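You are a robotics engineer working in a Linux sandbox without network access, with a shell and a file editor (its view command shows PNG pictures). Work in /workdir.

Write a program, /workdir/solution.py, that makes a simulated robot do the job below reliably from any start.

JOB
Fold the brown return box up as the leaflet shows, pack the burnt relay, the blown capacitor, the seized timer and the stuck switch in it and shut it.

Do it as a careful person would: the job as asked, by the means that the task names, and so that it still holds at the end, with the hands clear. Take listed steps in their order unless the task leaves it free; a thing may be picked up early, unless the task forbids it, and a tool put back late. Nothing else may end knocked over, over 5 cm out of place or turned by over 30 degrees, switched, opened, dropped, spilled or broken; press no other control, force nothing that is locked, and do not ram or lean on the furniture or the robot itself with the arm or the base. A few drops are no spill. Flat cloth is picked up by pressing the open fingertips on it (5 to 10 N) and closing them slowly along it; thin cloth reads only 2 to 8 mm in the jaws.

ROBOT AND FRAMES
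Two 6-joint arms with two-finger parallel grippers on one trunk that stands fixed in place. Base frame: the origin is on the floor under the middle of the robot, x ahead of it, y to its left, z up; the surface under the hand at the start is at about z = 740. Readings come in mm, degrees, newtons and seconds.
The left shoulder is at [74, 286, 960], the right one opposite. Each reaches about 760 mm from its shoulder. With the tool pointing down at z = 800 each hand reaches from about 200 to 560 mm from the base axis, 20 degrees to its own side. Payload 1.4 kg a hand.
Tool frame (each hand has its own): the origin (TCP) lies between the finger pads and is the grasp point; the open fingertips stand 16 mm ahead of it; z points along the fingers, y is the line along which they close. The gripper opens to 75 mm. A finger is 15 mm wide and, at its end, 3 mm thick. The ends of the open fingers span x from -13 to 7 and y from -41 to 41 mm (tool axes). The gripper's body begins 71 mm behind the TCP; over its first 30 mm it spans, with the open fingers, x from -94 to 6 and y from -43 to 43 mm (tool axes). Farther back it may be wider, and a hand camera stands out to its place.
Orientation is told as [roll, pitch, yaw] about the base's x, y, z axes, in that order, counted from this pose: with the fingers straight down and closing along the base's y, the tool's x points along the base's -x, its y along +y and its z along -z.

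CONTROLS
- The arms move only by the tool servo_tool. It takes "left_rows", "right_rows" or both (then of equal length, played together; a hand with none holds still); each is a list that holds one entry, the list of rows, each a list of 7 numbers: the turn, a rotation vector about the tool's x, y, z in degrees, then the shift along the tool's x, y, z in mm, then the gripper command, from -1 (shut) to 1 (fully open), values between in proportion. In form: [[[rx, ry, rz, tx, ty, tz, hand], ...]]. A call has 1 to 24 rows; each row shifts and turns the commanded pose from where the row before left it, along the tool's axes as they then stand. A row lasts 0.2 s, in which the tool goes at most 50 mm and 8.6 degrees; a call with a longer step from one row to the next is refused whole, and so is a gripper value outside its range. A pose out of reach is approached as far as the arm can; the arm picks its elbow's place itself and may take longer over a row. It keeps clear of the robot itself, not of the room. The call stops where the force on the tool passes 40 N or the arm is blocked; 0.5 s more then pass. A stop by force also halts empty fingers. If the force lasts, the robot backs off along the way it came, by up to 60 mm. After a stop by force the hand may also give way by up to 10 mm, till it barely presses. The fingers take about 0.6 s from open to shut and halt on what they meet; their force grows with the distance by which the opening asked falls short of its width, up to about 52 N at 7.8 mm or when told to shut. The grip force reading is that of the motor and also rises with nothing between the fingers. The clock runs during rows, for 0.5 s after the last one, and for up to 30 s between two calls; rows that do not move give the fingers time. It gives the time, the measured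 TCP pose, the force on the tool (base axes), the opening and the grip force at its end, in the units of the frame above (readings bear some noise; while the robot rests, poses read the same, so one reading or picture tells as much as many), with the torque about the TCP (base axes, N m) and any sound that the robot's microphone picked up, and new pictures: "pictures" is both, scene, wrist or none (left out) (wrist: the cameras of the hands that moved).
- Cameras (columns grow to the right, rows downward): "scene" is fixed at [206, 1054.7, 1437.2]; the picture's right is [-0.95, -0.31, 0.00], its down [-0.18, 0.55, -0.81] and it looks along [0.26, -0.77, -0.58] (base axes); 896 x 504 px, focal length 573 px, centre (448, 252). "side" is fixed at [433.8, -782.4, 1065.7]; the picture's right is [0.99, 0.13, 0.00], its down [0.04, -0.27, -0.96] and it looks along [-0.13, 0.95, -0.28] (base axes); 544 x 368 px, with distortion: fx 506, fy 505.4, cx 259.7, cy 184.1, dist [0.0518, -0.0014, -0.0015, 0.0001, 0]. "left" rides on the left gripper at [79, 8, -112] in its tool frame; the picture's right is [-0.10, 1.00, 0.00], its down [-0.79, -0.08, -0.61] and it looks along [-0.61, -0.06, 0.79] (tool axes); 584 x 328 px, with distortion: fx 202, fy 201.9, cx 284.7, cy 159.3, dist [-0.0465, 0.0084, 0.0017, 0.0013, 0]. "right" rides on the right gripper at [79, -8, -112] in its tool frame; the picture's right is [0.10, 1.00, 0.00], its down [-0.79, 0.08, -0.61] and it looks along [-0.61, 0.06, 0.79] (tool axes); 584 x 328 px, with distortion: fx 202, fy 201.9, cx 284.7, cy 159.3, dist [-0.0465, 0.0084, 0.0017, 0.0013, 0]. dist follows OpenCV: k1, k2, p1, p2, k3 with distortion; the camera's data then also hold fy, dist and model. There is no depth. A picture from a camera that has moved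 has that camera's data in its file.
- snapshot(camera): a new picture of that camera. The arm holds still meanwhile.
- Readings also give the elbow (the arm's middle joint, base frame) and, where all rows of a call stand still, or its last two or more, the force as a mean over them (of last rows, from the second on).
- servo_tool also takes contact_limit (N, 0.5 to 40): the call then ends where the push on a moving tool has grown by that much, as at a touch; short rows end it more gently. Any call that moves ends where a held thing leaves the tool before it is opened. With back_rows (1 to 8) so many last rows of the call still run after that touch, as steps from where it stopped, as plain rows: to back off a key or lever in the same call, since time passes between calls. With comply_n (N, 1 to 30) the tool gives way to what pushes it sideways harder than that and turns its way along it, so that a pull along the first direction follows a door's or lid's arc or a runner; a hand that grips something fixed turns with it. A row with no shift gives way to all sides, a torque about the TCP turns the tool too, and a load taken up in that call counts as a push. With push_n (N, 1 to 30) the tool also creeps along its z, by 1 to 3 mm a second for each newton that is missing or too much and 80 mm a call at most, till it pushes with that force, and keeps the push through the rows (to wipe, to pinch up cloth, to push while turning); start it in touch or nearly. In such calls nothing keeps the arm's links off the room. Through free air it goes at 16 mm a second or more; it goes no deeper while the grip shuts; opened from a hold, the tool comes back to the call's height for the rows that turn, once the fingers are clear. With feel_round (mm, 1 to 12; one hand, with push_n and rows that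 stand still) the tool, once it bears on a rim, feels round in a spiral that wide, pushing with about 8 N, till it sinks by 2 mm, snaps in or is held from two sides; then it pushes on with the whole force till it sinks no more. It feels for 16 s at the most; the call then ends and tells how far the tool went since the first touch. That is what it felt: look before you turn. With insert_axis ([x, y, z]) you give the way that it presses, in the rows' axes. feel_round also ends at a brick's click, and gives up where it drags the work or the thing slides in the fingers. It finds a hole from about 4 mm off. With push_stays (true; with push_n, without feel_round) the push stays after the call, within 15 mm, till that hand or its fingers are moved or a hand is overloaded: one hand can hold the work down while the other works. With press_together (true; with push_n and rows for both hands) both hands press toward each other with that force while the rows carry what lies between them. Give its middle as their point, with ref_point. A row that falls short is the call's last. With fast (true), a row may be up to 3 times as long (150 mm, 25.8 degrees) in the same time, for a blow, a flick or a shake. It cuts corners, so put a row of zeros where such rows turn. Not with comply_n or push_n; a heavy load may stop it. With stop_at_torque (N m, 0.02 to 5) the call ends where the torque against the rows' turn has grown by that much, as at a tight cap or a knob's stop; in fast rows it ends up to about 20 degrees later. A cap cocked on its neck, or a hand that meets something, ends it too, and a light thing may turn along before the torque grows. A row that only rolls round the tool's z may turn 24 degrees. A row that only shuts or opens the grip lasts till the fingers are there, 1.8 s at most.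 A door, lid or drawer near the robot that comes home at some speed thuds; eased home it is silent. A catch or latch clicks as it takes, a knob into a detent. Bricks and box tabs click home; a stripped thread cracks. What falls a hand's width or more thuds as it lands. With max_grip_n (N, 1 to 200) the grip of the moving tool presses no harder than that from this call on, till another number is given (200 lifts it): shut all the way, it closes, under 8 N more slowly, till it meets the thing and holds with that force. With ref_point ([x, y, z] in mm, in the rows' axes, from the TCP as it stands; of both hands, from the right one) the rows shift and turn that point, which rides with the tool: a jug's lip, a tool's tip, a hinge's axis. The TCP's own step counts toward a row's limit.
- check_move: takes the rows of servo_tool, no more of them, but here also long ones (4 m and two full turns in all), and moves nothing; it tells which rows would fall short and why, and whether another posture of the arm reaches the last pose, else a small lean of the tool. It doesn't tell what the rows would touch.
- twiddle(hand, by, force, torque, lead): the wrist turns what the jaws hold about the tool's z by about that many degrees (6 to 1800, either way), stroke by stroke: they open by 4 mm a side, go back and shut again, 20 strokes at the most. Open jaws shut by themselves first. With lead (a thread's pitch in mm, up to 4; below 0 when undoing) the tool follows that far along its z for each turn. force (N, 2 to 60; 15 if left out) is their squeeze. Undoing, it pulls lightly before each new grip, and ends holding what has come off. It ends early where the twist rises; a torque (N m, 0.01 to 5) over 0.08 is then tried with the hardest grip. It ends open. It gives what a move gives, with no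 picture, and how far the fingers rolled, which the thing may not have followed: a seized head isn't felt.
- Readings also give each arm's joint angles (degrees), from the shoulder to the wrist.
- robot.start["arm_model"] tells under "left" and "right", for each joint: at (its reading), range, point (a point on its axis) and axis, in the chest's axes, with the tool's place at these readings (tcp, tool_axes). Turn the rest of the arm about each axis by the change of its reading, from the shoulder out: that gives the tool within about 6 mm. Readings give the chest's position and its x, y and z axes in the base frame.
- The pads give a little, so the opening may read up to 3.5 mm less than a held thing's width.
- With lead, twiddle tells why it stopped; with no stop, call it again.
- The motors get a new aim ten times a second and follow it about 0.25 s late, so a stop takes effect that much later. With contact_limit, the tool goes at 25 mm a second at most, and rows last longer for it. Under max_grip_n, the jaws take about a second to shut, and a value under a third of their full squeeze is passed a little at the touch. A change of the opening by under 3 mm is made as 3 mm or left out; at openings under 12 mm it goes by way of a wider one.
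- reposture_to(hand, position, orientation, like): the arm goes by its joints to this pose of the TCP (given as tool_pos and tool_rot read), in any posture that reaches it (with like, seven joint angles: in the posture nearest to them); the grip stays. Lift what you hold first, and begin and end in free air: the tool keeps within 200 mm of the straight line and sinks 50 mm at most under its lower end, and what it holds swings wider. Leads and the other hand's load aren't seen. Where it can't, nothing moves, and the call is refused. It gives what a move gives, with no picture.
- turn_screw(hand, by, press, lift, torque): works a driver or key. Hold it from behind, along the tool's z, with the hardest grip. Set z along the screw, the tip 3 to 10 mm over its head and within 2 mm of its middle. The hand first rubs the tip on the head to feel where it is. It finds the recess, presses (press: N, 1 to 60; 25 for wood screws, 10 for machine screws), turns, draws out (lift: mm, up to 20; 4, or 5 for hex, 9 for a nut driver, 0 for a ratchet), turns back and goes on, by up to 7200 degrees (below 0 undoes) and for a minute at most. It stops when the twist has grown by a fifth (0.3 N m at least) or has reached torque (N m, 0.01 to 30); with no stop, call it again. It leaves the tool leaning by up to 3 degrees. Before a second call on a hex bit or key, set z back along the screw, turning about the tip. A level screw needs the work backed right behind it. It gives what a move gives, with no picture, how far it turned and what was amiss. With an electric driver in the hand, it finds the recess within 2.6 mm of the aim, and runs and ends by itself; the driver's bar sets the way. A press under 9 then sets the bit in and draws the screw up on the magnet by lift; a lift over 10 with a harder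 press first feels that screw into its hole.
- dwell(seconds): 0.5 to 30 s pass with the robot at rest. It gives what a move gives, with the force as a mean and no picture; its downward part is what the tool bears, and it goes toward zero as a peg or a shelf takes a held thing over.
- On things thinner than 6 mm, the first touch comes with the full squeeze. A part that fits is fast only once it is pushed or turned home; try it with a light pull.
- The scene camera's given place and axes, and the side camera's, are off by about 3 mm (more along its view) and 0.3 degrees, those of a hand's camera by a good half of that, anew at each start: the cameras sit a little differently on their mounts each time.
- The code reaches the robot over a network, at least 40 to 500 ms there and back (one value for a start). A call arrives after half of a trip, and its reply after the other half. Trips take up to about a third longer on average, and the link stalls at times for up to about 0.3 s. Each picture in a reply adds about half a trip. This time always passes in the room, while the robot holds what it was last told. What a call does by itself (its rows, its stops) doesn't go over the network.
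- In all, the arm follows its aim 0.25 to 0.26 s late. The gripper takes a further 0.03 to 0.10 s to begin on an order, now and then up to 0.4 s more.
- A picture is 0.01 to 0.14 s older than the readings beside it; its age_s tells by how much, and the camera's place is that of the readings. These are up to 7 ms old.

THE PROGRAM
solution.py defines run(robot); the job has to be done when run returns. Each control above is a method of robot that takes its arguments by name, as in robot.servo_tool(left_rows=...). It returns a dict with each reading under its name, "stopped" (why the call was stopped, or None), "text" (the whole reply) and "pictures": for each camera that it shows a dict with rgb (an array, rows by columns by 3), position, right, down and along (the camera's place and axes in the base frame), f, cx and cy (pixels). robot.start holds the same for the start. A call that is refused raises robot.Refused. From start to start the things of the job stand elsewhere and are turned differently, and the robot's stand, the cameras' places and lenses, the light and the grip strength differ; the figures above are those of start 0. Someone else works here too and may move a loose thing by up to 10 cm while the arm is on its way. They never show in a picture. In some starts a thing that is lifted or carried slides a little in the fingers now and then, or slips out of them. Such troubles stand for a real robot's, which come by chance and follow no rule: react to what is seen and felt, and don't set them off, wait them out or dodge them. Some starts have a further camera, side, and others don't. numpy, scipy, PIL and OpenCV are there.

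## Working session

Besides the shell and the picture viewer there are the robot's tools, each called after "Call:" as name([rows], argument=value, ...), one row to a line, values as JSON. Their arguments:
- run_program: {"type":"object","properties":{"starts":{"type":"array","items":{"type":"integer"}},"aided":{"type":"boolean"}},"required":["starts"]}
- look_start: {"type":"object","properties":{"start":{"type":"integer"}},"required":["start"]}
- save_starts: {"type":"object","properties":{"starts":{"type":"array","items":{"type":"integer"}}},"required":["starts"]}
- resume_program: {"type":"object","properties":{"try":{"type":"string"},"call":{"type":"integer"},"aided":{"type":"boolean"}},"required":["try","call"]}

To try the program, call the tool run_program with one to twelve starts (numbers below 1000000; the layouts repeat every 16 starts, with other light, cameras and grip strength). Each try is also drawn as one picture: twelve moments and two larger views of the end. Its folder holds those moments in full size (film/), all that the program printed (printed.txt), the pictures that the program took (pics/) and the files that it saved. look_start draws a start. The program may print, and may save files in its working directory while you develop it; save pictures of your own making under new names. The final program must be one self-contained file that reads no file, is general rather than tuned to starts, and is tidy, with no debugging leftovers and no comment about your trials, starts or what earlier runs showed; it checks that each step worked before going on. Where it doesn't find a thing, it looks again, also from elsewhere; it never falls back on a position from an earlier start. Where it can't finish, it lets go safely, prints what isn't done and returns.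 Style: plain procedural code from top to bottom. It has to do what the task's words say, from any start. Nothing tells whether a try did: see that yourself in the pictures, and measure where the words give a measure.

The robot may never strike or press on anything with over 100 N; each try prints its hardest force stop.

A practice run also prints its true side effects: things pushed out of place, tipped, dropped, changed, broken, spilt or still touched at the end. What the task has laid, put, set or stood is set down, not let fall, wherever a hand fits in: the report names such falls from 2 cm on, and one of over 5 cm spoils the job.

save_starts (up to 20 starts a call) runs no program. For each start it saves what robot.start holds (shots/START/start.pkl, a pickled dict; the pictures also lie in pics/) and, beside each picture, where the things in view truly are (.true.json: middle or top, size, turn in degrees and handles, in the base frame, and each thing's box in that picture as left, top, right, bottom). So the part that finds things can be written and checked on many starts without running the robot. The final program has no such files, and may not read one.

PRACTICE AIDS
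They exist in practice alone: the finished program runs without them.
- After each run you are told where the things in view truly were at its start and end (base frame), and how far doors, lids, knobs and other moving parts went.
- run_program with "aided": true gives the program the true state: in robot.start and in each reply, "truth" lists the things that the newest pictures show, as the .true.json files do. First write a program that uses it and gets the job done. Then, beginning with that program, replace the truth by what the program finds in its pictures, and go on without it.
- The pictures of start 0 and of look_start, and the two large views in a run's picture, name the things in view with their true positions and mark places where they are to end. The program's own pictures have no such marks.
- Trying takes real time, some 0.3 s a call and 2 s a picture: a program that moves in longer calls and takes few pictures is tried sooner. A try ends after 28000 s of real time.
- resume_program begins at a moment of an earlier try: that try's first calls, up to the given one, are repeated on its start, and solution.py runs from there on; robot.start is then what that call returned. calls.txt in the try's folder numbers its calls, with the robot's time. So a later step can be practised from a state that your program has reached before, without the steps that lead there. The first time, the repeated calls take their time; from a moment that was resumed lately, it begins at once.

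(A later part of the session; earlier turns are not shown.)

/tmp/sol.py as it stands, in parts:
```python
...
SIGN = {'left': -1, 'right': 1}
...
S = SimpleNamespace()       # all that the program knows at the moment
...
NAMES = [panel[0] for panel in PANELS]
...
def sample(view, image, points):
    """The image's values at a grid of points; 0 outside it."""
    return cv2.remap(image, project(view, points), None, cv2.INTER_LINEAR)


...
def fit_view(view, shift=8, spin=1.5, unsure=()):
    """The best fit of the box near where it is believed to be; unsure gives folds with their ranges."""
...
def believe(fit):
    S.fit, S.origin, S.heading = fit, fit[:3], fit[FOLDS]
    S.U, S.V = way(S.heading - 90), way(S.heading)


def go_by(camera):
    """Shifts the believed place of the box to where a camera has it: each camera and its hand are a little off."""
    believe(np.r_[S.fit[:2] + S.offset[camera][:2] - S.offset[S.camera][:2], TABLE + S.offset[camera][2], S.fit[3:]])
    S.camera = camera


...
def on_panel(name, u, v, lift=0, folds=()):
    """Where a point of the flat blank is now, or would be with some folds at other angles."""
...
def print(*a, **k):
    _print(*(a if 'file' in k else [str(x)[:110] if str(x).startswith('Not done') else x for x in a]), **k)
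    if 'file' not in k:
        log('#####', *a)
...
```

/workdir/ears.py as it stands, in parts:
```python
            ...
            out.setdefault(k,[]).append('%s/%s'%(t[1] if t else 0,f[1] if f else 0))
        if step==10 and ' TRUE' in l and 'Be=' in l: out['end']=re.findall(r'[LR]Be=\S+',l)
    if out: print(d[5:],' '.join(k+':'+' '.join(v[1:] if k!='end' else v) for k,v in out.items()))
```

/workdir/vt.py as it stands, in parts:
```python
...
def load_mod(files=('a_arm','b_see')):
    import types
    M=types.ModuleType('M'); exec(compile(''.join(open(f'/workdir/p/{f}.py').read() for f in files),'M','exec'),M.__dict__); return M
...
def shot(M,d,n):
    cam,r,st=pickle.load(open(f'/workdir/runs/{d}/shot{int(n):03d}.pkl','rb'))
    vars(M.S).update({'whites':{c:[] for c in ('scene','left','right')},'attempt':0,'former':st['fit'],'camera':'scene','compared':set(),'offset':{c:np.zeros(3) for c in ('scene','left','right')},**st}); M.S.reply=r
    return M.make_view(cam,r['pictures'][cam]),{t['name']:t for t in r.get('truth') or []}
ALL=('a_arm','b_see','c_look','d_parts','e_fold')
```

```bash
cd /workdir; sed -n 330,535p p/e_fold.py
```

```text
    K.swing = swing
    poses = (-90, 22, 0, 0), (-50, 24, 1.5, 0), (-25, 29, 2, 0), (-10, 33, 3, 1)
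    if fold('wall top') < 20:
        get_under('right', K, 102, 10, np.interp(fold('front wall'), [10, 20], [9, 12]))
        move('right', [pressing('right', arc(K, a, np.interp(a, [45, 70], [93, 86])), R,
                                1.8 * ray(K, a + 90) - (a < 50) * 1.5 * ray(K, a)) for a in range(20, 71, 10)], step=14)
        poses = (-60, 40, 1.5, 0), (-36, 44, 2, 0), (-18, 42, 3, 1)
    move('right', [straddling(K, v, z, 56, 50, push, down, 2) for v, z, push, down in (*poses, (-3, 36, 4, 2))],
         step=10, max_grip_n=200)
    return K


def roll_front(K):
    """Rolls the inner wall down over the ears, between the fingers. Gives a place to hold the doubled wall at."""
    for name, angle in (('front wall', 52), ('wall top', 56), ('inner wall', 32)):
        expect(name, angle)
    for push in (4, 7, 9):
        move('right', [straddling(K, -3, 35, 46, 36, push, 3)], step=10)
        for z, gap, lean, down in ((34, 34, 32, 5), (33, 28, 22, 9), (30, 28, 0, 12), (16, 28, 0, 12), (12, 28, 0, 18)):
            if lean or tip('right')[2] > K.middle[2] + 15:
                move('right', [straddling(K, -3, z, gap, lean, push - np.interp(z, [16, 33], [2, 0]), down, 3)], step=10)
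        if tip('right')[2] < K.middle[2] + 32:
            break
        move('right', [straddling(K, -20, 52, 46, 0, 0, 0), straddling(K, -20, 32, 56, 50, 0, 0),
                       straddling(K, -3, 32, 56, 50, 5, 1)], step=12)
    else:
        raise Trouble('the inner wall would not go down')
    for gap in (22, 16, 10):
        move('right', [straddling(K, -3, 12, gap, 0, 1, 0, 2)])
    if not 6.5 < grip('right', 25) < 12:
        raise Trouble('the inner wall did not roll in')
    wall = tip('right') * [1, 1, 0] + ((K.middle[2] + S.origin[2]) / 2 + 25) * UP
    release('right', 20, wall - tip('right'))
    return wall


def seat_tabs(wall):
    """Holds the doubled wall lightly and pushes it down till both tabs have clicked."""
    R = across('right', wall, S.V)
    for u, squeeze, push in ((0, 9, 30), (0, 14, 35), (40, 12, 33), (-40, 12, 33)):
        if S.clicks < 2:
            move('right', [to(wall + u * S.U + lag('right'), R)], step=15)
            grip('right', squeeze)
            ahead = lag('right') * [1, 1, 0]
            move('right', [pressing('right', tip('right') + ahead - 0.25 * push * UP, R, -push * UP)], step=5)
            move('right', [to(tip('right') + ahead, R), to(None, gap=20)], step=15)
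    release('right', 22 if S.clicks > 1 else 60, 70 * UP)
    unpin('left')
    rest('left')
    if S.clicks < 2:
        raise Trouble('the tabs did not click into their slots')
    for name in ('front wall', 'wall top', 'inner wall', 'left front ear', 'right front ear', 'left side', 'right side'):
        expect(name, 90)


def square_top(wall):
    """Presses the top of the doubled wall square. It is narrow, and the fingertips may slide off it."""
    for aside in (2, -2, 6):
        top, R = wall + aside * S.V + 28 * UP, across('right', wall, S.U)
        move('right', [to(top + 18 * UP, R, 40)])
        settle('right', top + 12 * UP)
        ahead = lag('right') * [1, 1, 0]
        move('right', [to(top + ahead), pressing('right', top + ahead, R, -34 * UP)], step=5)
        borne = tip('right')[2] > wall[2]
        move('right', [to(top + ahead + 10 * (not borne) * UP, R), to(top + 45 * UP)], step=20)
        if borne:
            return


def fold_front():
    bring(MAIN_STATION)
    if fold('front wall') < 12:
        rock(-1)
        expect('front wall', 22)
    S.clicks = 0
    wall = roll_front(stand_front())
    seat_tabs(wall)
    square_top(wall)
    look('right', 14, 4)


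# ---------------------------------------------------------------- the lid

def bend_back():
    """Bends the back wall a little, so that the lid floats over the table."""
    bring(MAIN_STATION)
    rock(1)
    expect('back wall', 16)
    expect('lid', 1)
    go('right', at(0, 20, 110), upright(S.heading), 75)
    look('right', 14, 4, [('back wall', 0, 36)] + [(side + ' back ear', 60, 100) for side in HANDS])
    if fold('back wall') < 8:
        for side in HANDS:
            if fold(side + ' back ear') < 84:
                fold_ear(side, 1)
        raise Trouble('the back wall did not bend')


def start_on_lid(hand, u, v, out, length, pitch=0):
    """Gets under a panel of the floating lid, and holds the lid down with the other hand. Gives the panel's crease."""
    K = crease(at(u, v, 1.5), out)
    held = poise(OTHER[hand], -u / 6, 192, out, sweeping_start(hand, K, length, pitch), above=85)
    look(hand)
    K.middle = at(u, v, 1.5)
    get_under(hand, K, length, 20, 8)
    move(hand, [pressing(hand, arc(K, 0, length - 21) + lag(hand) * [1, 1, 0], finger(hand, K, 0), -7 * UP - 1.5 * out)], step=12)
    pin(OTHER[hand], *held, 22, 4 * out)
    return K


def look_from_lid(hand, name, place, out, lean):
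    """Sees how a panel of the lid stands, from a place over the lid."""
    R = across(hand, S.origin, out, lean, out)
    go(hand, place, swing_to_reach(hand, out, [(place, R)]) @ R)
    look(hand, 10, 3, [(name, 0, 112), ('back wall', 0, 36)])


def fold_wing(side):
    s, name = SIGN[side], side + ' wing'
    for _ in range(3):
        bring(WING_STATIONS[side])
        K = start_on_lid(side, 86.7 * s, 220, s * S.U, 42, 18)
        # the softer the wrist has shown itself at the table, the farther it trails its reading
        K.middle -= K.out * np.clip(3 + 0.5 * in_box(K.middle)[2], 0, 7)
        sweep(side, K, 42, fold(name), 15)
        unpin(OTHER[side])
        expect(name, 90)
        look_from_lid(OTHER[side], name, at(0, 160, 105), K.out, 12)
        if fold(name) > 85:
            return
    if fold(name) < 78:
        raise Trouble('the %s does not stand' % name)


def fold_flap():
    """Folds the flap only so far that it stays springy and will hold the lid shut."""
    beyond = 4
    for enough in (49, 45, 37):
        bring(MAIN_STATION)
        K = start_on_lid('left', 0, 283.7, S.V, 40)
        K.middle -= beyond * K.out
        sweep('left', K, 40, fold('flap'), 0)
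        unpin('right')
        expect('flap', 55)
        move('right', [to(at(0, 60, 125))])
        look_from_lid('left', 'flap', at(0, 265, 125), K.out, 12)
        if fold('flap') > enough:
            return
        beyond = min(beyond + (58 - fold('flap')) / 1.15, 13)
    raise Trouble('the flap did not fold')


def behind_lid(wall, lid, r, off):
    """The point off the lid's outer face, r from its crease, with the back wall and the lid at these angles."""
    return on_panel('lid', 0, 130.4 + r, -off, {'back wall': wall, 'lid': lid})


def raise_back():
    bring(MAIN_STATION)
    R = across('left', at(0, 200), S.V, 50)
    pin('right', *poise('right', 0, 5, S.V, (at(0, 350, 90), R, 0), 18, 75))
    look('left', unsure=[('back wall', 0, 56)])
    wall, lid = fold('back wall'), fold('lid')
    under = behind_lid(wall, lid, 125, 18)
    under[2] = max(under[2], TABLE + 3)
    move('left', [to(under + 70 * S.V), to(under)], step=20)
    move('left', [to(behind_lid(wall + (90 - wall) * k, lid, 120, 12 - 9 * k)) for k in (0.2, 0.4, 0.6, 0.8, 1)]
         + [to(behind_lid(90, *point)) for point in ((lid, 120, 25), (0, 25, 25), (0, 20, 3), (0, 20, -18))], step=20)
    move('left', [to(at(0, 150, 80)), to(at(0, 280, 90))])
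    unpin('right')
    expect('back wall', 30)
    expect('lid', 3)
    look('right', 14, 4, [('back wall', 10, 70), ('lid', 0, 36)])
    if fold('back wall') < 21:
        raise Trouble('the back wall did not come up')


# ---------------------------------------------------------------- packing and shutting

SLOTS = ((38, 32), (-38, 32), (38, -27), (-38, -27))


def in_tray(place):
    return np.all(np.abs(in_box(place)[:2]) < (90, 80))


def parts_in_box():
    """Where in the box the right hand's camera sees parts, from the place that shows most of them."""
    most = []
    for u, v, z, yaw in ((-10, -15, 95, 0), (20, -35, 110, 25), (-40, 10, 105, -20)):
        if len(most) < len(PARTS):
            go('right', at(u, v, z), upright(yaw, 5), 75)
            view = look('right')
            seen = parts_near(righted(view, S.fit[3:6]), S.origin, 100, PART_TOP + 3)
            most = max(most, [in_box(part.place) for part in seen if in_tray(part.place)], key=len)
    return most


def pack_part(part):
    slot = max(SLOTS, key=lambda slot: min(apart(np.array([*slot, 0]), S.packed), 50))
    goal = at(*slot, 3)
    taken = take_part(part, [(goal, S.heading - 90, 25)], S.spots)
    if not taken:
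        S.spots.append(part.place)
    elif taken[1] is not goal:
        if put_down(*taken, 65):
```

```bash
cd /workdir; cat p/b_see.py; cat vt.py; grep -n "ear" runs/076_start264/log.txt | head -60
```

```text
# ---------------------------------------------------------------- the blank

def block(u0, u1, v0, v1):
    return [(u0, v0), (u1, v0), (u1, v1), (u0, v1)]


def list_panels():
    """Name, parent, a point of the crease, the way out from it and the outline, all as it lies flat."""
    panels = [('floor', None, (0, 0), (0, 1), block(-91.5, 91.5, -81.5, 81.5)),
              ('front wall', 'floor', (0, -81.7), (0, -1), block(-92.5, 92.5, -130.8, -81.7)),
              ('wall top', 'front wall', (0, -130.8), (0, -1), block(-88, 88, -137.4, -130.8)),
              ('inner wall', 'wall top', (0, -137.4), (0, -1), block(-86.5, 86.5, -183.5, -137.4)),
              ('back wall', 'floor', (0, 81.5), (0, 1), block(-90, 90, 81.5, 130.4)),
              ('lid', 'back wall', (0, 130.4), (0, 1), block(-86.7, 86.7, 130.4, 283.7)),
              ('flap', 'lid', (0, 283.7), (0, 1), [(-82, 283.7), (82, 283.7), (70, 324), (-70, 324)])]
    for side, s in SIGN.items():
        for name, parent, (u, v), (du, dv), outline in (
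                ('side', 'floor', (91.5, 0), (1, 0), block(91.5, 140.5, -78.3, 78.3)),
                ('front ear', side + ' side', (0, -78.3), (0, -1), [(95.5, -137), (129, -137), (138.5, -119),
                                                                    (138.5, -78.3), (95.5, -78.3)]),
                ('back ear', side + ' side', (0, 78.3), (0, 1), [(94.5, 78.3), (139, 78.3), (139, 115),
                                                                 (128, 134), (94.5, 134)]),
                ('wing', 'lid', (86.7, 0), (1, 0), [(86.7, 136), (104, 145), (118, 161), (128.5, 182),
                                                    (128.5, 260), (86.7, 276)])):
            panels.append((side + ' ' + name, parent, (s * u, v), (s * du, dv),
                           [(s * a, b) for a, b in outline[::s]]))
    return panels


def list_edges():
    """Points along all outlines with their panel and direction, and each outline as half planes."""
    owner, points, along, fences = [], [], [], np.zeros((len(PANELS), 8, 3))
    for k, panel in enumerate(PANELS):
        corners = np.c_[panel[4], np.zeros(len(panel[4]))]
        for j, (a, b) in enumerate(zip(corners, np.roll(corners, -1, 0))):
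            n = max(1, round(np.linalg.norm(b - a) / 7))
            out = np.cross(unit(b - a), UP)
            fences[k, j] = out[0], out[1], -out @ a
            owner += [k] * n
            points += [a + (b - a) * (i + 0.5) / n for i in range(n)]
            along += [unit(b - a)] * n
    return np.array(owner), np.array(points), np.array(along), fences


def line_of(name):
    """A panel and all that it hangs on."""
    return [] if name is None else [name] + line_of(PANELS[NAMES.index(name)][1])


PANELS = list_panels()
NAMES = [panel[0] for panel in PANELS]
OWNER, EDGE, EDGE_WAY, FENCES = list_edges()
HANGS_ON = np.array([[other in line_of(name) for other in NAMES] for name in NAMES])
CREASE = np.array([(*panel[2], 0) for panel in PANELS], float)
AXIS = np.cross([(*panel[3], 0) for panel in PANELS], UP)
FOLDS = 6       # a fit's figures: x, y, z of the box, the camera's turn, the box's heading, the folds


def panel_frames(fit, pivot):
    """Turn and shift that take each panel from the flat blank to where a camera sees it."""
    turns = Rotation.from_rotvec(AXIS * np.radians(fit[FOLDS:])[:, None]).as_matrix()
    error = Rotation.from_rotvec(np.radians(fit[3:6])).as_matrix()
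    R, t = [error @ turn(UP, fit[FOLDS] - 90)], [pivot + error @ (fit[:3] + 1.5 * UP - pivot)]
    for k in range(1, len(PANELS)):
        j = NAMES.index(PANELS[k][1])
        R.append(R[j] @ turns[k])
        t.append(t[j] + R[j] @ (CREASE[k] - turns[k] @ CREASE[k]))
    return np.array(R), np.array(t)


def first_hits(R, t, eye, rays):
    """The nearest panel on each ray (-1 for none) and how far off it is."""
    start = np.einsum('kji,kj->ki', R, eye - t)
    local = np.einsum('kji,nj->kni', R, rays)
    far = -start[:, None, 2] / (local[..., 2] + 1e-9)
    points = start[:, None] + far[..., None] * local
    points[..., 2] = 1
    far[((points @ FENCES.transpose(0, 2, 1)).max(2) > 0.4) | (far < 0)] = 1e6
    return np.where(far.min(0) < 1e6, far.argmin(0), -1), far.min(0)


# ---------------------------------------------------------------- pictures

def project(view, points):
    """Column and row of points; far outside the picture for those that the camera cannot see."""
    d = np.asarray(points, float) - view.position
    z = d @ view.along
    x, y = d @ view.right / np.maximum(z, 1), d @ view.down / np.maximum(z, 1)
    r2 = np.minimum(x * x + y * y, 6)
    k1, k2, p1, p2, k3 = view.dist
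    g = 1 + r2 * (k1 + r2 * (k2 + r2 * k3))
    x, y = x * g + 2 * p1 * x * y + p2 * (r2 + 2 * x * x), y * g + p1 * (r2 + 2 * y * y) + 2 * p2 * x * y
    pixels = np.stack([view.f * x + view.cx - 0.5, view.fy * y + view.cy - 0.5], -1)
    return np.where((z > 1)[..., None], np.clip(pixels, -9000, 9000), -9000).astype(np.float32)


def sample(view, image, points):
    """The image's values at a grid of points; 0 outside it."""
    return cv2.remap(image, project(view, points), None, cv2.INTER_LINEAR)


def robot_hulls(hand, margin):
    """Convex clouds of points that cover a hand and its arm."""
    p, R = read_pose(hand)
    _, _, at, _ = arm_pose(hand, joints(hand))
    half = opening(hand) / 2
    hulls = [[(x, s * (half + y), z) for x, z, thick in ((7, 17, 3), (-7, 17, 3), (9, -72, 26), (-82, -72, 26))
              for y in (0, thick)] for s in (-1, 1)]
    hulls.append([(x, y, z) for x in (-96, 4) for y in (-52, 52) for z in (-65, -101)])
    hulls = [p + np.array(hull, float) @ R.T for hull in hulls]
    balls = unit([(x, y, z) for x in (-1, 0, 1) for y in (-1, 0, 1) for z in (-1, 0, 1) if x or y or z])
    hulls = [(hull[:, None] + margin * balls).reshape(-1, 3) for hull in hulls]
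    if margin > 3:
        neck, eye = p + R @ [-44, 0, -115], p + R @ [85, 0, -122]
        for a, b, radius in ((neck, at[4], 42), (neck, eye, 16), (eye, eye, 26), (at[3], at[3], 55),
                             (at[3], at[2], 45), (at[2], at[1], 50), (at[1], at[0], 60)):
            hulls.append(np.vstack([a + (radius + margin) * balls, b + (radius + margin) * balls]))
    return hulls


def table_grid(x0, x1, y0, y1, step, height=0):
    x, y = np.meshgrid(np.arange(x0, x1, step), np.arange(y0, y1, step), indexing='ij')
    return np.stack([x, y, np.full(x.shape, TABLE + height)], -1)


def make_view(camera, picture):
    """A picture with its camera's data, and maps of what is free of the robot and what is card."""
    view = SimpleNamespace(camera=camera, **{'fy': picture['f'], 'dist': np.zeros(5), **picture})
    view.pivot = tip(camera) if camera in HANDS else np.array(view.position, float)
    view.free = np.ones(view.rgb.shape[:2], np.float32)
    for hand in HANDS:
        for hull in robot_hulls(hand, 2 if hand == camera else 8):
            hull = hull[(hull - view.position) @ view.along > 25]
            if len(hull) > 2:
                cv2.fillConvexPoly(view.free, cv2.convexHull(project(view, hull).astype(np.int32)), 0)
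    rgb = cv2.GaussianBlur(view.rgb.astype(np.float32), (0, 0), 0.7)
    grid = table_grid(300, 720, -450, 300, 6)
    seen = sample(view, rgb, grid)[sample(view, view.free, grid) > 0.99]
    seen = seen if len(seen) > 200 else rgb.reshape(-1, 3)
    warmth = (seen[:, 0] - seen[:, 2]) / (seen[:, 0] + seen[:, 2] + 12)
    grey = seen[warmth < max(0.1, np.percentile(warmth, 10))]
    S.whites[camera].append(np.median(grey[grey.sum(1) >= np.median(grey.sum(1))], 0))
    view.colour = rgb / np.median(S.whites[camera], 0)
    red, blue = view.colour[..., 0], view.colour[..., 2]
    view.card = np.clip(((red - blue) / (red + blue + 0.08) - 0.03) / 0.12, 0, 1)
    view.light = np.log(view.colour.mean(2) + 0.08)
    return view


def take_view(camera):
    return make_view(camera, S.robot.snapshot(camera=camera)['pictures'][camera])


# ---------------------------------------------------------------- fitting the box to a picture

def visible_edges(view, fit):
    """The outline points that a view should show. Their normals are a pixel long and point off the card."""
    R, t = panel_frames(fit, view.pivot)
    points = np.einsum('nij,nj->ni', R[OWNER], EDGE) + t[OWNER]
    keep = np.flatnonzero(sample(view, view.free, points[None])[0] > 0.99)
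    far = np.linalg.norm(points[keep] - view.position, axis=1)
    keep = keep[first_hits(R, t, view.position, unit(points[keep] - view.position))[1] > far - 6]
    points, owner = points[keep], OWNER[keep]
    rays = unit(points - view.position)
    pixel = ((points - view.position) @ view.along / view.f)[:, None]
    along = np.einsum('nij,nj->ni', R[owner], EDGE_WAY[keep])
    normal = unit(np.cross(along, rays) + 1e-9)
    a, b = (first_hits(R, t, view.position, unit(points + s * normal * (2.5 * pixel + 2) - view.position))[0]
            for s in (-1, 1))
    faces = [R[k, :, 2] * np.sign((R[k, :, 2] * rays).sum(1))[:, None] for k in (a, b)]
    rim = (a < 0) != (b < 0)
    ridge = (a >= 0) & (b >= 0) & ((faces[0] * faces[1]).sum(1) < 0.75)
    normal[a < 0] *= -1
    points = points + normal * (1.5 * rim * np.abs((R[owner, :, 2] * normal).sum(1)))[:, None]
    use = rim | ridge
    return SimpleNamespace(points=points[use], normal=(normal * pixel)[use], along=(along * pixel)[use],
                           owner=owner[use], rim=rim[use], R=R, t=t)


def edge_strength(view, edges, reach):
    """How much each place along each normal, up to reach pixels either way, looks like its edge."""
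    steps = np.arange(-reach - 2, reach + 3)[:, None]
    line = edges.points[:, None] + steps * edges.normal[:, None]
    maps = np.dstack([view.card, view.light, view.free])
    card, light, free = np.moveaxis(
        sum(sample(view, maps, line + s * edges.along[:, None]) for s in (-1.5, 0, 1.5)) / 3, 2, 0)
    rim = (card[:, :-4] + card[:, 1:-3] - card[:, 3:-1] - card[:, 4:]) / 2
    ridge = np.tanh(3.5 * np.abs(light[:, 1:-3] - light[:, 3:-1])) * np.minimum(card[:, :-4], card[:, 4:])
    strength = np.where(edges.rim[:, None], np.maximum(rim, 0), 0.8 * ridge)
    return strength * (np.minimum(free[:, :-4], free[:, 4:]) > 0.99)


def edge_slopes(view, fit, edges):
    """By how many pixels each edge point moves along its normal for each of the fit's figures."""
    normal = edges.normal / (edges.normal ** 2).sum(1)[:, None]
    axes = np.einsum('kij,kj->ki', edges.R, np.vstack([UP, AXIS[1:]]))
    pivots = np.einsum('kij,kj->ki', edges.R, CREASE) + edges.t
    folds = (np.cross(edges.points[:, None] - pivots, normal[:, None]) * axes).sum(2) * HANGS_ON[edges.owner]
    return np.hstack([normal, np.radians(np.cross(edges.points - view.pivot, normal)), np.radians(folds)])


def refine(view, start, guess, doubt, narrowing=(1, 0.7, 0.45, 0.3, 0.2, 0.1, 0.05, 0.02)):
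    """Moves a fit from start till the model's edges lie on the picture's, held back by guess and doubt."""
    fit = start
    for k in narrowing:
        edges = visible_edges(view, fit)
        if len(edges.rim) < 8:
            break
        J = edge_slopes(view, fit, edges)
        width = np.clip(1.3 * k * np.linalg.norm(J * doubt, axis=1), 1.5, 16)
        reach = int(2 * width.max()) + 1
        steps = np.arange(-reach, reach + 1)
        strength = edge_strength(view, edges, reach)
        liked = strength * np.exp(-0.5 * (steps / width[:, None]) ** 2)
        near = strength ** 3 * (np.abs(steps - steps[liked.argmax(1)][:, None]) <= 2)
        offset = near @ steps / (near.sum(1) + 1e-9)
        trust = np.clip(2 * near.max(1) ** (1 / 3) - 0.4, 0, 1) * (liked.max(1) > 0.05)
        trust *= np.where(edges.rim, 1, 0.5) / (2 + width ** 2 / 4)
        change = np.zeros(len(fit))
        for scale in (1.5, 0.8, 0.5):
            weight = trust / (1 + ((offset - J @ change) / (scale * width + 0.4)) ** 2) ** 2
            A = J.T @ (weight[:, None] * J) + np.diag(doubt ** -2.0)
            change = np.linalg.solve(A, J.T @ (weight * offset) + (guess - fit) / doubt ** 2)
        fit = fit + change
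    return fit


def support(view, fit):
    """How well a picture bears a fit out: in all, as a length of rim, and as a share of the rim that can show.

    Beyond the bare table the ground may be as brown as the card."""
    edges = visible_edges(view, fit)
    if edges.rim.sum() < 8:
        return 0, 0, 0
    good = np.clip(edge_strength(view, edges, 1).max(1) / 0.5, 0, 1)
    rays = edges.points - view.position
    gaps = np.linalg.norm(np.cross(rays[:, None], unit(rays)), axis=2)
    weight = 1 / np.maximum(1 - gaps / 7, 0).sum(1)
    x, y, _ = (view.position + rays * (TABLE - view.position[2]) / np.minimum(rays[:, 2:], -1)).T
    off_table = (x < 305) | (x > 760) | (y < -380) | (x > 470) & (y > 280)
    merged = off_table & (sample(view, view.card, (edges.points + 3 * edges.normal)[None])[0] > 0.5)
    rim = weight * edges.rim * np.where(merged, good + 0.01, 1)
    return weight @ np.where(edges.rim, good - 0.4, 0.6 * (good - 0.15)), rim @ good, rim @ good / rim.sum()
import numpy as np, cv2, pickle, time
def load_mod(files=('a_arm','b_see')):
    import types
    M=types.ModuleType('M'); exec(compile(''.join(open(f'/workdir/p/{f}.py').read() for f in files),'M','exec'),M.__dict__); return M
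def draw(M,view,fit,scale=2,txt=''):
    im=cv2.resize(cv2.cvtColor(view.rgb,cv2.COLOR_RGB2BGR),None,fx=scale,fy=scale,interpolation=cv2.INTER_CUBIC)
    m=cv2.resize(view.free,None,fx=scale,fy=scale)<0.5; im[m,1]=np.minimum(255,im[m,1].astype(int)+25)
    e=M.visible_edges(view,fit)
    if len(e.rim):
        s=M.edge_strength(view,e,1).max(1)
        for p,r,k in zip(M.project(view,e.points),e.rim,s):
            c=((0,255,0) if r else (255,255,0)) if k>0.3 else ((0,0,255) if r else (255,0,255))
            cv2.circle(im,tuple(np.round((p+0.5)*scale-0.5).astype(int)),1,c,-1)
    cv2.putText(im,txt,(4,im.shape[0]-8),cv2.FONT_HERSHEY_SIMPLEX,0.45,(255,255,255),1,cv2.LINE_AA)
    return im
np.set_printoptions(precision=1,suppress=True,linewidth=200)
def shot(M,d,n):
    cam,r,st=pickle.load(open(f'/workdir/runs/{d}/shot{int(n):03d}.pkl','rb'))
    vars(M.S).update({'whites':{c:[] for c in ('scene','left','right')},'attempt':0,'former':st['fit'],'camera':'scene','compared':set(),'offset':{c:np.zeros(3) for c in ('scene','left','right')},**st}); M.S.reply=r
    return M.make_view(cam,r['pictures'][cam]),{t['name']:t for t in r.get('truth') or []}
ALL=('a_arm','b_see','c_look','d_parts','e_fold')
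4:===== 1 clear the table after call 0
73:56     run>clear_table scene TRUE  box(312,97,741,-4 t0)
79:59 370/130 clear_table>push_blank r7 R(-2,-1,2) e(-1,0,17) F(5,-2,7) o0 
80:60 387/134 clear_table>push_blank r18 R(152,138,-1) e(-4,-2,5) F(1,-3,3) o0 
81:61 390/136 clear_table>push_blank r4 R(147,131,84) e(2,-1,-4) F(-0,0,-2) o0 
82:62     clear_table>push_blank scene TRUE  box(341,56,742,-1 t0)
88:65 402/140 clear_table>push_blank r7 R(48,-1,1) e(-3,-1,13) F(1,-2,4) o0 
89:66 419/144 clear_table>push_blank r14 R(163,86,-0) e(-4,-2,6) F(0,-1,0) o0 
90:67 423/145 clear_table>push_blank r4 R(157,79,85) e(3,-1,-5) F(0,-1,-2) o0 
91:68     clear_table>push_blank scene TRUE  box(363,15,742,3 t0)
97:71 438/151 clear_table>push_blank r7 R(-3,1,2) e(-2,-0,14) F(1,-1,6) o0 
98:72 453/153 clear_table>push_blank r10 R(60,50,1) e(-8,-3,8) F(-0,-1,1) o0 
99:73 459/155 clear_table>push_blank r5 R(55,43,88) e(3,0,-4) F(-1,1,-0) o0 
100:74     clear_table>push_blank scene TRUE  box(383,-9,742,5 t0)
107:78 490/168 clear_table>push_blank r7 L(-168,103,-1) e(0,2,8) F(-1,-1,5) o0 
108:79 498/170 clear_table>push_blank r9 L(-105,115,-1) e(-2,3,7) F(-2,-2,1) o0 
109:80 502/172 clear_table>push_blank r4 L(-115,110,85) e(-0,-2,-4) F(1,1,-1) o0 
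110:81     clear_table>push_blank scene TRUE  box(383,-33,742,0 t0)
161:        FIT LS=84 LFe=-39 LBe=-42 RS=17 box(387,-33,741,2) err(2,-0,2) off(9,-2,-2) good 0.91 of 85 [8, 1.5, [('left side', 0, 112), ('left front ear', -60, 10), ('left back ear', -60, 10)]] cpu 1.8
178:        FIT LS=86 LFe=-43 LBe=-45 RS=17 box(388,-36,740,3) err(3,-1,2) off(9,-3,-2) good 0.92 of 80 [8, 1.5, [('left side', 0, 112), ('left front ear', -60, 10), ('left back ear', -60, 10)]] cpu 2.0
197:        FIT LS=86 LFe=-43 LBe=-45 RS=83 RFe=-39 RBe=-25 box(383,-34,742,2) err(2,2,4) off(7,-0,-0) good 0.96 of 74 [8, 1.5, [('right side', 0, 112), ('right front ear', -60, 10), ('right back ear', -60, 10)]] cpu 1.2
214:        FIT LS=86 LFe=-43 LBe=-45 RS=89 RFe=-42 RBe=-25 box(383,-32,743,2) err(1,2,4) off(5,-1,0) good 0.95 of 70 [8, 1.5, [('right side', 0, 112), ('right front ear', -60, 10), ('right back ear', -60, 10)]] cpu 1.2
215:===== 6 fold in the right front ear after call 161
222:166 1017/336 fold_ear>pin r12 L(-45,25,-0) e(35,25,44) F(1,-0,13) o0 
223:167     fold_ear>look right TRUE LS=85 RFe=-41 LBe=-42 RS=90 LFe=-42 RBe=-41 box(385,-35,741,1 t0)
224:        FIT LS=86 LFe=-43 LBe=-45 RS=89 RFe=-45 RBe=-25 box(385,-30,739,2) err(2,0,3) off(7,-5,-2) good 0.91 of 71 [8, 1.5, [('right front ear', -60, 100)]] cpu 0.8
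225:168 1029/338 fold_ear>swing_ear r5 R(118,-106,29) e(-1,1,2) F(1,0,2) o50 
226:169 1046/342 swing_ear>grip r1 R(112,-109,29) e(-7,-2,2) F(-1,0,1) o2 
227:170 1067/346 fold_ear>swing_ear r15 R(56,-91,30) e(6,-12,-1) F(0,-0,2) o2 
228:171 1073/347 swing_ear>release r4 R(58,-94,73) e(2,-3,-2) F(-0,1,-1) o30 
229:172     fold_ear>look right TRUE LS=85 RFe=29 LBe=-42 RS=88 LFe=-42 RBe=-38 box(387,-36,741,2 t0)
230:        FIT LS=86 LFe=-43 LBe=-45 RS=89 RFe=30 RBe=-25 box(379,-31,741,2) err(0,-1,3) off(7,-5,-2) good 0.93 of 66 [8, 1.5, [('right front ear', -60, 100)]] cpu 1.2
231:173 1087/351 fold_ear>pinch_ear r9 R(131,-125,71) e(1,2,-0) F(-1,1,-1) o60 
232:174 1101/355 fold_ear>pinch_ear r16 R(97,-85,31) e(-1,-14,5) F(1,-3,2) o60 
233:175 1111/358 fold_ear>pinch_ear r7 R(89,-43,27) e(-1,-3,2) F(-1,1,2) o10 
234:176 1121/360 fold_ear>pinch_ear r10 R(83,-114,74) e(1,-2,-1) F(0,-1,-1) o50 
235:177     fold_ear>look right TRUE LS=85 RFe=88 LBe=-42 RS=84 LFe=-42 RBe=-38 box(387,-36,741,2 t0)
236:        FIT LS=86 LFe=-43 LBe=-45 RS=89 RFe=102 RBe=-25 box(380,-38,740,2) err(3,-2,1) off(7,-5,-2) good 0.83 of 64 [8, 1.5, [('right front ear', -60, 100)]] cpu 1.9
237:178 1139/365 fold_ear>unpin r8 L(-51,31,103) e(0,-1,-4) F(1,-0,-1) o0 
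238:===== 7 fold in the left front ear after call 178
252:189 1208/390 fold_ear>pin r11 R(43,26,3) e(-32,22,45) F(-2,-0,14) o0 
253:190     fold_ear>look left TRUE RS=90 LFe=-42 RBe=-38 RFe=88 LS=84 LBe=-42 box(405,-17,741,-3 t0)
254:        FIT LS=86 LFe=-42 LBe=-45 RS=89 RFe=102 RBe=-25 box(404,-7,742,-2) err(-1,3,3) off(5,3,1) good 0.96 of 56 [8, 1.5, [('left front ear', -60, 100)]] cpu 0.6
255:191 1218/392 fold_ear>swing_ear r5 L(-116,-107,28) e(2,2,2) F(-0,0,0) o50 
256:192 1232/396 swing_ear>grip r1 L(-111,-109,28) e(6,-1,1) F(2,0,1) o2 
257:193 1253/400 fold_ear>swing_ear r15 L(-51,-88,30) e(-1,-8,-1) F(1,1,1) o2 
258:194 1260/402 swing_ear>release r4 L(-51,-90,70) e(-0,-1,-4) F(0,1,-1) o30 
259:195     fold_ear>look left TRUE RS=90 LFe=23 RBe=-38 RFe=88 LS=87 LBe=-42 box(406,-17,741,-3 t0)
260:        FIT LS=86 LFe=24 LBe=-45 RS=89 RFe=102 RBe=-25 box(406,-11,742,-2) err(0,1,3) off(5,3,1) good 0.90 of 68 [8, 1.5, [('left front ear', -60, 100)]] cpu 2.2
261:196 1280/406 fold_ear>pinch_ear r9 L(-132,-124,70) e(1,1,-1) F(2,2,-1) o60 
262:197 1297/410 fold_ear>pinch_ear r16 L(-96,-89,31) e(2,-18,5) F(-2,-5,4) o60 
263:198 1310/413 fold_ear>pinch_ear r7 L(-88,-42,28) e(3,-4,3) F(-1,-5,1) o9 
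264:199 1321/416 fold_ear>pinch_ear r10 L(-81,-113,71) e(0,-1,-4) F(-1,1,-0) o50 
265:200     fold_ear>look left TRUE RS=90 LFe=89 RBe=-38 RFe=88 LS=87 LBe=-42 box(407,-17,741,-4 t0)
266:        FIT LS=86 LFe=98 LBe=-45 RS=89 RFe=102 RBe=-25 box(403,-5,743,-2) err(-2,1,3) off(5,3,1) good 0.84 of 61 [8, 1.5, [('left front ear', -60, 100)]] cpu 0.9
267:201 1334/419 fold_ear>unpin r8 R(54,27,96) e(-1,-2,-3) F(1,-1,-1) o0 
268:===== 8 fold in the right back ear after call 201
272:204 1354/426 fold_ear>pin r11 L(-44,-24,2) e(32,23,41) F(-1,-3,14) o0 
273:205     fold_ear>look right TRUE LS=83 LFe=89 RBe=-38 RFe=88 RS=90 LBe=-42 box(407,-17,741,-4 t0)
274:        FIT LS=86 LFe=98 LBe=-45 RS=89 RFe=102 RBe=28 box(403,-17,742,-2) err(0,-1,1) off(5,-6,-1) good 0.91 of 62 [8, 1.5, [('right back ear', -60, 100)]] cpu 1.6
```

```bash
cd /workdir; cat > t_ear.py <<'E'
import re,glob,sys
from vt import *
M=load_mod(ALL)
for d in sorted(glob.glob('runs/076_start*'))+sorted(glob.glob('runs/075_start*')):
    if (int(d[-3:])%2)!=int(sys.argv[1]): continue
    log=open(d+'/log.txt').read()
    for m in re.finditer(r'^(\d+) +bend_back>look right TRUE (.*)$',log,re.M):
        try: view,truth=shot(M,d[5:],m[1])
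        except Exception as e: print(d,e); continue
        M.believe(M.S.fit); M.go_by('right')
        out=[]
        fit=M.fit_view(view,14,4,[('back wall',0,36)]+[(s+' back ear',-60,100) for s in M.HANDS])
        out=[round(fit[M.FOLDS+M.NAMES.index(s+' back ear')]) for s in M.HANDS]
        M.believe(fit)
        cards=[]
        for side,s in M.SIGN.items():
            pts=np.array([[M.on_panel(side+' back ear',s*u,v,0,{side+' back ear':a}) for u in (105,115,125) for v in (105,115,125)] for a in (-50,-40,-30,-20)])
            ok=M.sample(view,view.free,pts)
            c=M.sample(view,view.card,pts)
            cards.append((np.round(c.mean(1),1).tolist(),round(float(ok.mean()),1)))
        print(d[5:],m[1],re.findall(r'[LR]Be=\S+',m[2]),out,cards,flush=True)
E
(python3 t_ear.py 0 > /tmp/e0.txt & python3 t_ear.py 1 > /tmp/e1.txt; wait); cat /tmp/e0.txt /tmp/e1.txt; sed -n 1,140p runs/076_start262/log.txt | cut -c1-210 | grep -n -i "trouble\|FIT\|TRUE\|=====" | head -50
```

```text
076_start258 293 ['LBe=87', 'RBe=88'] [84, 86] [([0.10000000149011612, 0.10000000149011612, 0.0, 0.699999988079071], 0.0), ([0.0, 0.0, 0.10000000149011612, 0.10000000149011612], 0.2)]
076_start260 294 ['LBe=89', 'RBe=89'] [85, 89] [([0.10000000149011612, 0.10000000149011612, 0.30000001192092896, 0.10000000149011612], 0.0), ([0.0, 0.10000000149011612, 0.10000000149011612, 0.10000000149011612], 0.0)]
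076_start262 356 ['LBe=89', 'RBe=86'] [85, 81] [([0.0, 0.0, 0.10000000149011612, 0.10000000149011612], 0.0), ([0.10000000149011612, 0.10000000149011612, 0.30000001192092896, 0.30000001192092896], 0.7)]
076_start264 286 ['LBe=90', 'RBe=-41'] [84, 84] [([0.10000000149011612, 0.10000000149011612, 0.30000001192092896, 0.10000000149011612], 0.2), ([0.0, 0.10000000149011612, 0.8999999761581421, 0.30000001192092896], 0.7)]
076_start266 275 ['RBe=90', 'LBe=90'] [85, 84] [([0.20000000298023224, 0.0, 0.0, 0.6000000238418579], 0.0), ([0.10000000149011612, 0.30000001192092896, 0.6000000238418579, 0.4000000059604645], 0.5)]
076_start268 326 ['RBe=86', 'LBe=86'] [83, 83] [([0.10000000149011612, 0.10000000149011612, 0.20000000298023224, 0.0], 0.0), ([0.0, 0.10000000149011612, 0.20000000298023224, 0.30000001192092896], 0.6)]
075_start226 310 ['LBe=86', 'RBe=86'] [84, 86] [([0.10000000149011612, 0.20000000298023224, 0.10000000149011612, 0.0], 0.0), ([0.0, 0.0, 0.10000000149011612, 0.0], 0.2)]
075_start238 292 ['LBe=88', 'RBe=86'] [86, 85] [([0.10000000149011612, 0.10000000149011612, 0.20000000298023224, 0.800000011920929], 0.0), ([0.0, 0.10000000149011612, 0.20000000298023224, 0.20000000298023224], 0.4)]
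075_start240 277 ['LBe=87', 'RBe=90'] [86, 92] [([0.0, 0.0, 0.0, 0.30000001192092896], 0.0), ([0.10000000149011612, 0.10000000149011612, 0.0, 0.0], 0.1)]
075_start250 257 ['LBe=88', 'RBe=88'] [86, 87] [([0.0, 0.4000000059604645, 0.699999988079071, 0.699999988079071], 0.0), ([0.10000000149011612, 0.30000001192092896, 0.6000000238418579, 0.30000001192092896], 0.1)]
076_start225 313 ['RBe=92', 'LBe=87'] [84, 91] [([0.20000000298023224, 0.10000000149011612, 0.0, 0.4000000059604645], 0.0), ([0.0, 0.0, 0.10000000149011612, 0.10000000149011612], 0.2)]
076_start227 264 ['RBe=85', 'LBe=84'] [78, 83] [([0.5, 0.4000000059604645, 0.4000000059604645, 0.20000000298023224], 0.1), ([0.0, 0.0, 0.0, 0.0], 0.3)]
076_start249 311 ['RBe=87', 'LBe=90'] [80, 83] [([0.10000000149011612, 0.10000000149011612, 0.30000001192092896, 0.30000001192092896], 0.5), ([0.0, 0.0, 0.10000000149011612, 0.10000000149011612], 0.5)]
076_start253 267 ['RBe=87', 'LBe=88'] [84, 82] [([0.10000000149011612, 0.10000000149011612, 0.10000000149011612, 0.20000000298023224], 0.0), ([0.0, 0.0, 0.10000000149011612, 0.30000001192092896], 0.7)]
076_start263 369 ['RBe=86', 'LBe=86'] [85, 84] [([0.0, 0.10000000149011612, 0.10000000149011612, 0.0], 0.0), ([0.0, 0.10000000149011612, 0.10000000149011612, 0.0], 0.0)]
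076_start271 296 ['RBe=87', 'LBe=86'] [84, 85] [([0.0, 0.0, 0.30000001192092896, 0.800000011920929], 0.0), ([0.0, 0.0, 0.10000000149011612, 0.0], 0.3)]
075_start227 303 ['LBe=84', 'RBe=84'] [81, 84] [([0.4000000059604645, 0.4000000059604645, 0.10000000149011612, 0.6000000238418579], 0.0), ([0.0, 0.0, 0.0, 0.0], 0.4)]
075_start229 391 ['LBe=88', 'RBe=87'] [85, 85] [([0.0, 0.0, 0.6000000238418579, 0.800000011920929], 0.0), ([0.10000000149011612, 0.30000001192092896, 0.5, 0.4000000059604645], 0.8)]
075_start231 509 ['RBe=92', 'LBe=86'] [86, 94] [([0.0, 0.0, 0.0, 0.5], 0.0), ([0.0, 0.10000000149011612, 0.0, 0.0], 0.0)]
075_start251 298 ['RBe=87', 'LBe=88'] [86, 84] [([0.0, 0.0, 0.0, 0.4000000059604645], 0.0), ([0.0, 0.0, 0.10000000149011612, 0.10000000149011612], 0.3)]
075_start253 285 ['RBe=87', 'LBe=87'] [83, 82] [([0.0, 0.10000000149011612, 0.10000000149011612, 0.10000000149011612], 0.0), ([0.0, 0.10000000149011612, 0.20000000298023224, 0.30000001192092896], 0.7)]
075_start255 321 ['RBe=86', 'LBe=87'] [84, 83] [([0.4000000059604645, 0.0, 0.0, 0.6000000238418579], 0.0), ([0.0, 0.10000000149011612, 0.10000000149011612, 0.10000000149011612], 0.2)]
1:===== 0 find the box after call 0
2:        LOCATE scene True  box(296,271,740,-19) err(0,0,-0) off(0,0,0)
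3:        SPOTS (280,-187) (317,-254) (455,-120) (445,-28) | TRUE rel(305,-261,750,165,0) cap(446,-33,750,-112,0) tim(455,-112,751,8,0) swi(277,-183,750,63,0)
4:===== 1 clear the table after call 0
7:3     park_parts>inspect right TRUE  box(305,264,741,-19 t0)
8:        PARTS cap(456,-26,253) tim(471,-106,17) | TRUE rel(305,-261,750,165,0) cap(446,-33,750,-112,0) tim(455,-112,751,8,0) swi(277,-183,750,63,0)
10:5     take_part>hover right TRUE  box(305,264,741,-19 t0)
11:        PARTS cap(454,-21,251) | TRUE rel(305,-261,750,165,0) cap(446,-33,750,-112,0) tim(455,-112,751,8,0) swi(277,-183,750,63,0)
20:14     park_parts>inspect right TRUE  box(305,264,741,-19 t0)
21:        PARTS tim(465,-109,12) | TRUE rel(305,-261,750,165,0) cap(618,-336,750,177,0) tim(455,-112,751,8,0) swi(277,-183,750,63,0)
23:16     take_part>hover right TRUE  box(305,264,741,-19 t0)
24:        PARTS tim(465,-107,11) | TRUE rel(305,-261,750,165,0) cap(618,-336,750,177,0) tim(455,-112,751,8,0) swi(277,-183,750,63,0)
32:24     park_parts>inspect right TRUE  box(305,264,741,-19 t0)
33:        PARTS swi(282,-186,68) rel(320,-258,170) | TRUE rel(305,-261,750,165,0) cap(618,-336,750,177,0) tim(611,-263,751,-3,0) swi(277,-183,750,63,0)
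35:26     take_part>hover right TRUE  box(305,264,741,-19 t0)
36:        PARTS swi(282,-182,72) rel(319,-253,172) | TRUE rel(305,-261,750,165,0) cap(618,-336,750,177,0) tim(611,-263,751,-3,0) swi(277,-183,750,63,0)
44:34     park_parts>inspect right TRUE  box(305,264,741,-19 t0)
45:        PARTS rel(311,-265,171) | TRUE rel(305,-261,750,165,0) cap(618,-336,750,177,0) tim(611,-263,751,-3,0) swi(549,-333,750,-3,0)
47:36     take_part>hover right TRUE  box(305,264,741,-19 t0)
48:        PARTS rel(309,-265,170) | TRUE rel(305,-261,750,165,0) cap(618,-336,750,177,0) tim(611,-263,751,-3,0) swi(549,-333,750,-3,0)
55:43     run>clear_table scene TRUE  box(305,264,741,-19 t0)
56:        LOCATE scene True  box(297,271,740,-18) err(0,0,-0) off(0,0,0)
60:46     push_blank>look left TRUE  box(305,264,741,-19 t0)
61:        FIT  box(308,255,740,-19) err(0,2,-0) off(12,-16,0) good 0.99 of 63  cpu 0.1
65:50     clear_table>push_blank scene TRUE  box(301,210,742,-11 t0)
68:52     push_blank>find_again scene TRUE  box(301,210,742,-11 t0)
69:        LOCATE scene True  box(379,202,740,-11) err(-0,-0,-0) off(0,0,0)
72:54     push_blank>look left TRUE  box(301,210,742,-11 t0)
73:55     push_blank>look scene TRUE  box(301,210,742,-11 t0)
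75:        FIT failed  box(391,187,740,-11) err(-0,-0,-0) off(12,-16,0) [8, 1.5, []]
76:##### Trouble when trying to clear the table: the box was lost from sight.
80:59     run>find_again scene TRUE  box(301,210,742,-11 t0)
81:        LOCATE scene True  box(380,202,740,-11) err(-0,-0,-0) off(0,0,0)
82:60     run>clear_table scene TRUE  box(301,210,742,-11 t0)
83:        LOCATE scene True  box(380,203,740,-10) err(-0,-0,-0) off(0,0,0)
86:62     push_blank>look left TRUE  box(301,210,742,-11 t0)
87:63     push_blank>look scene TRUE  box(301,210,742,-11 t0)
88:        LOCATE scene True  box(292,216,740,-11) err(0,0,-0) off(0,0,0)
89:        FIT failed  box(301,212,743,-11) err(1,3,-0) off(12,-16,0) [8, 1.5, []]
90:##### Trouble when trying to clear the table: the box has been moved.
94:67     run>find_again scene TRUE  box(301,210,742,-11 t0)
95:        LOCATE scene True  box(380,202,740,-10) err(-0,-0,-0) off(0,0,0)
96:68     run>clear_table scene TRUE  box(301,210,742,-11 t0)
98:69     clear_table>find_again scene TRUE  box(301,210,742,-11 t0)
99:        LOCATE scene True  box(380,202,740,-10) err(-0,-0,-0) off(0,0,0)
102:71     push_blank>look left TRUE  box(301,210,742,-11 t0)
103:72     push_blank>look scene TRUE  box(301,210,742,-11 t0)
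104:        LOCATE scene True  box(292,217,740,-11) err(0,0,0) off(0,0,0)
105:        FIT failed  box(301,212,743,-11) err(1,3,-0) off(12,-16,0) [8, 1.5, []]
106:##### Trouble when trying to clear the table: the box has been moved.
```

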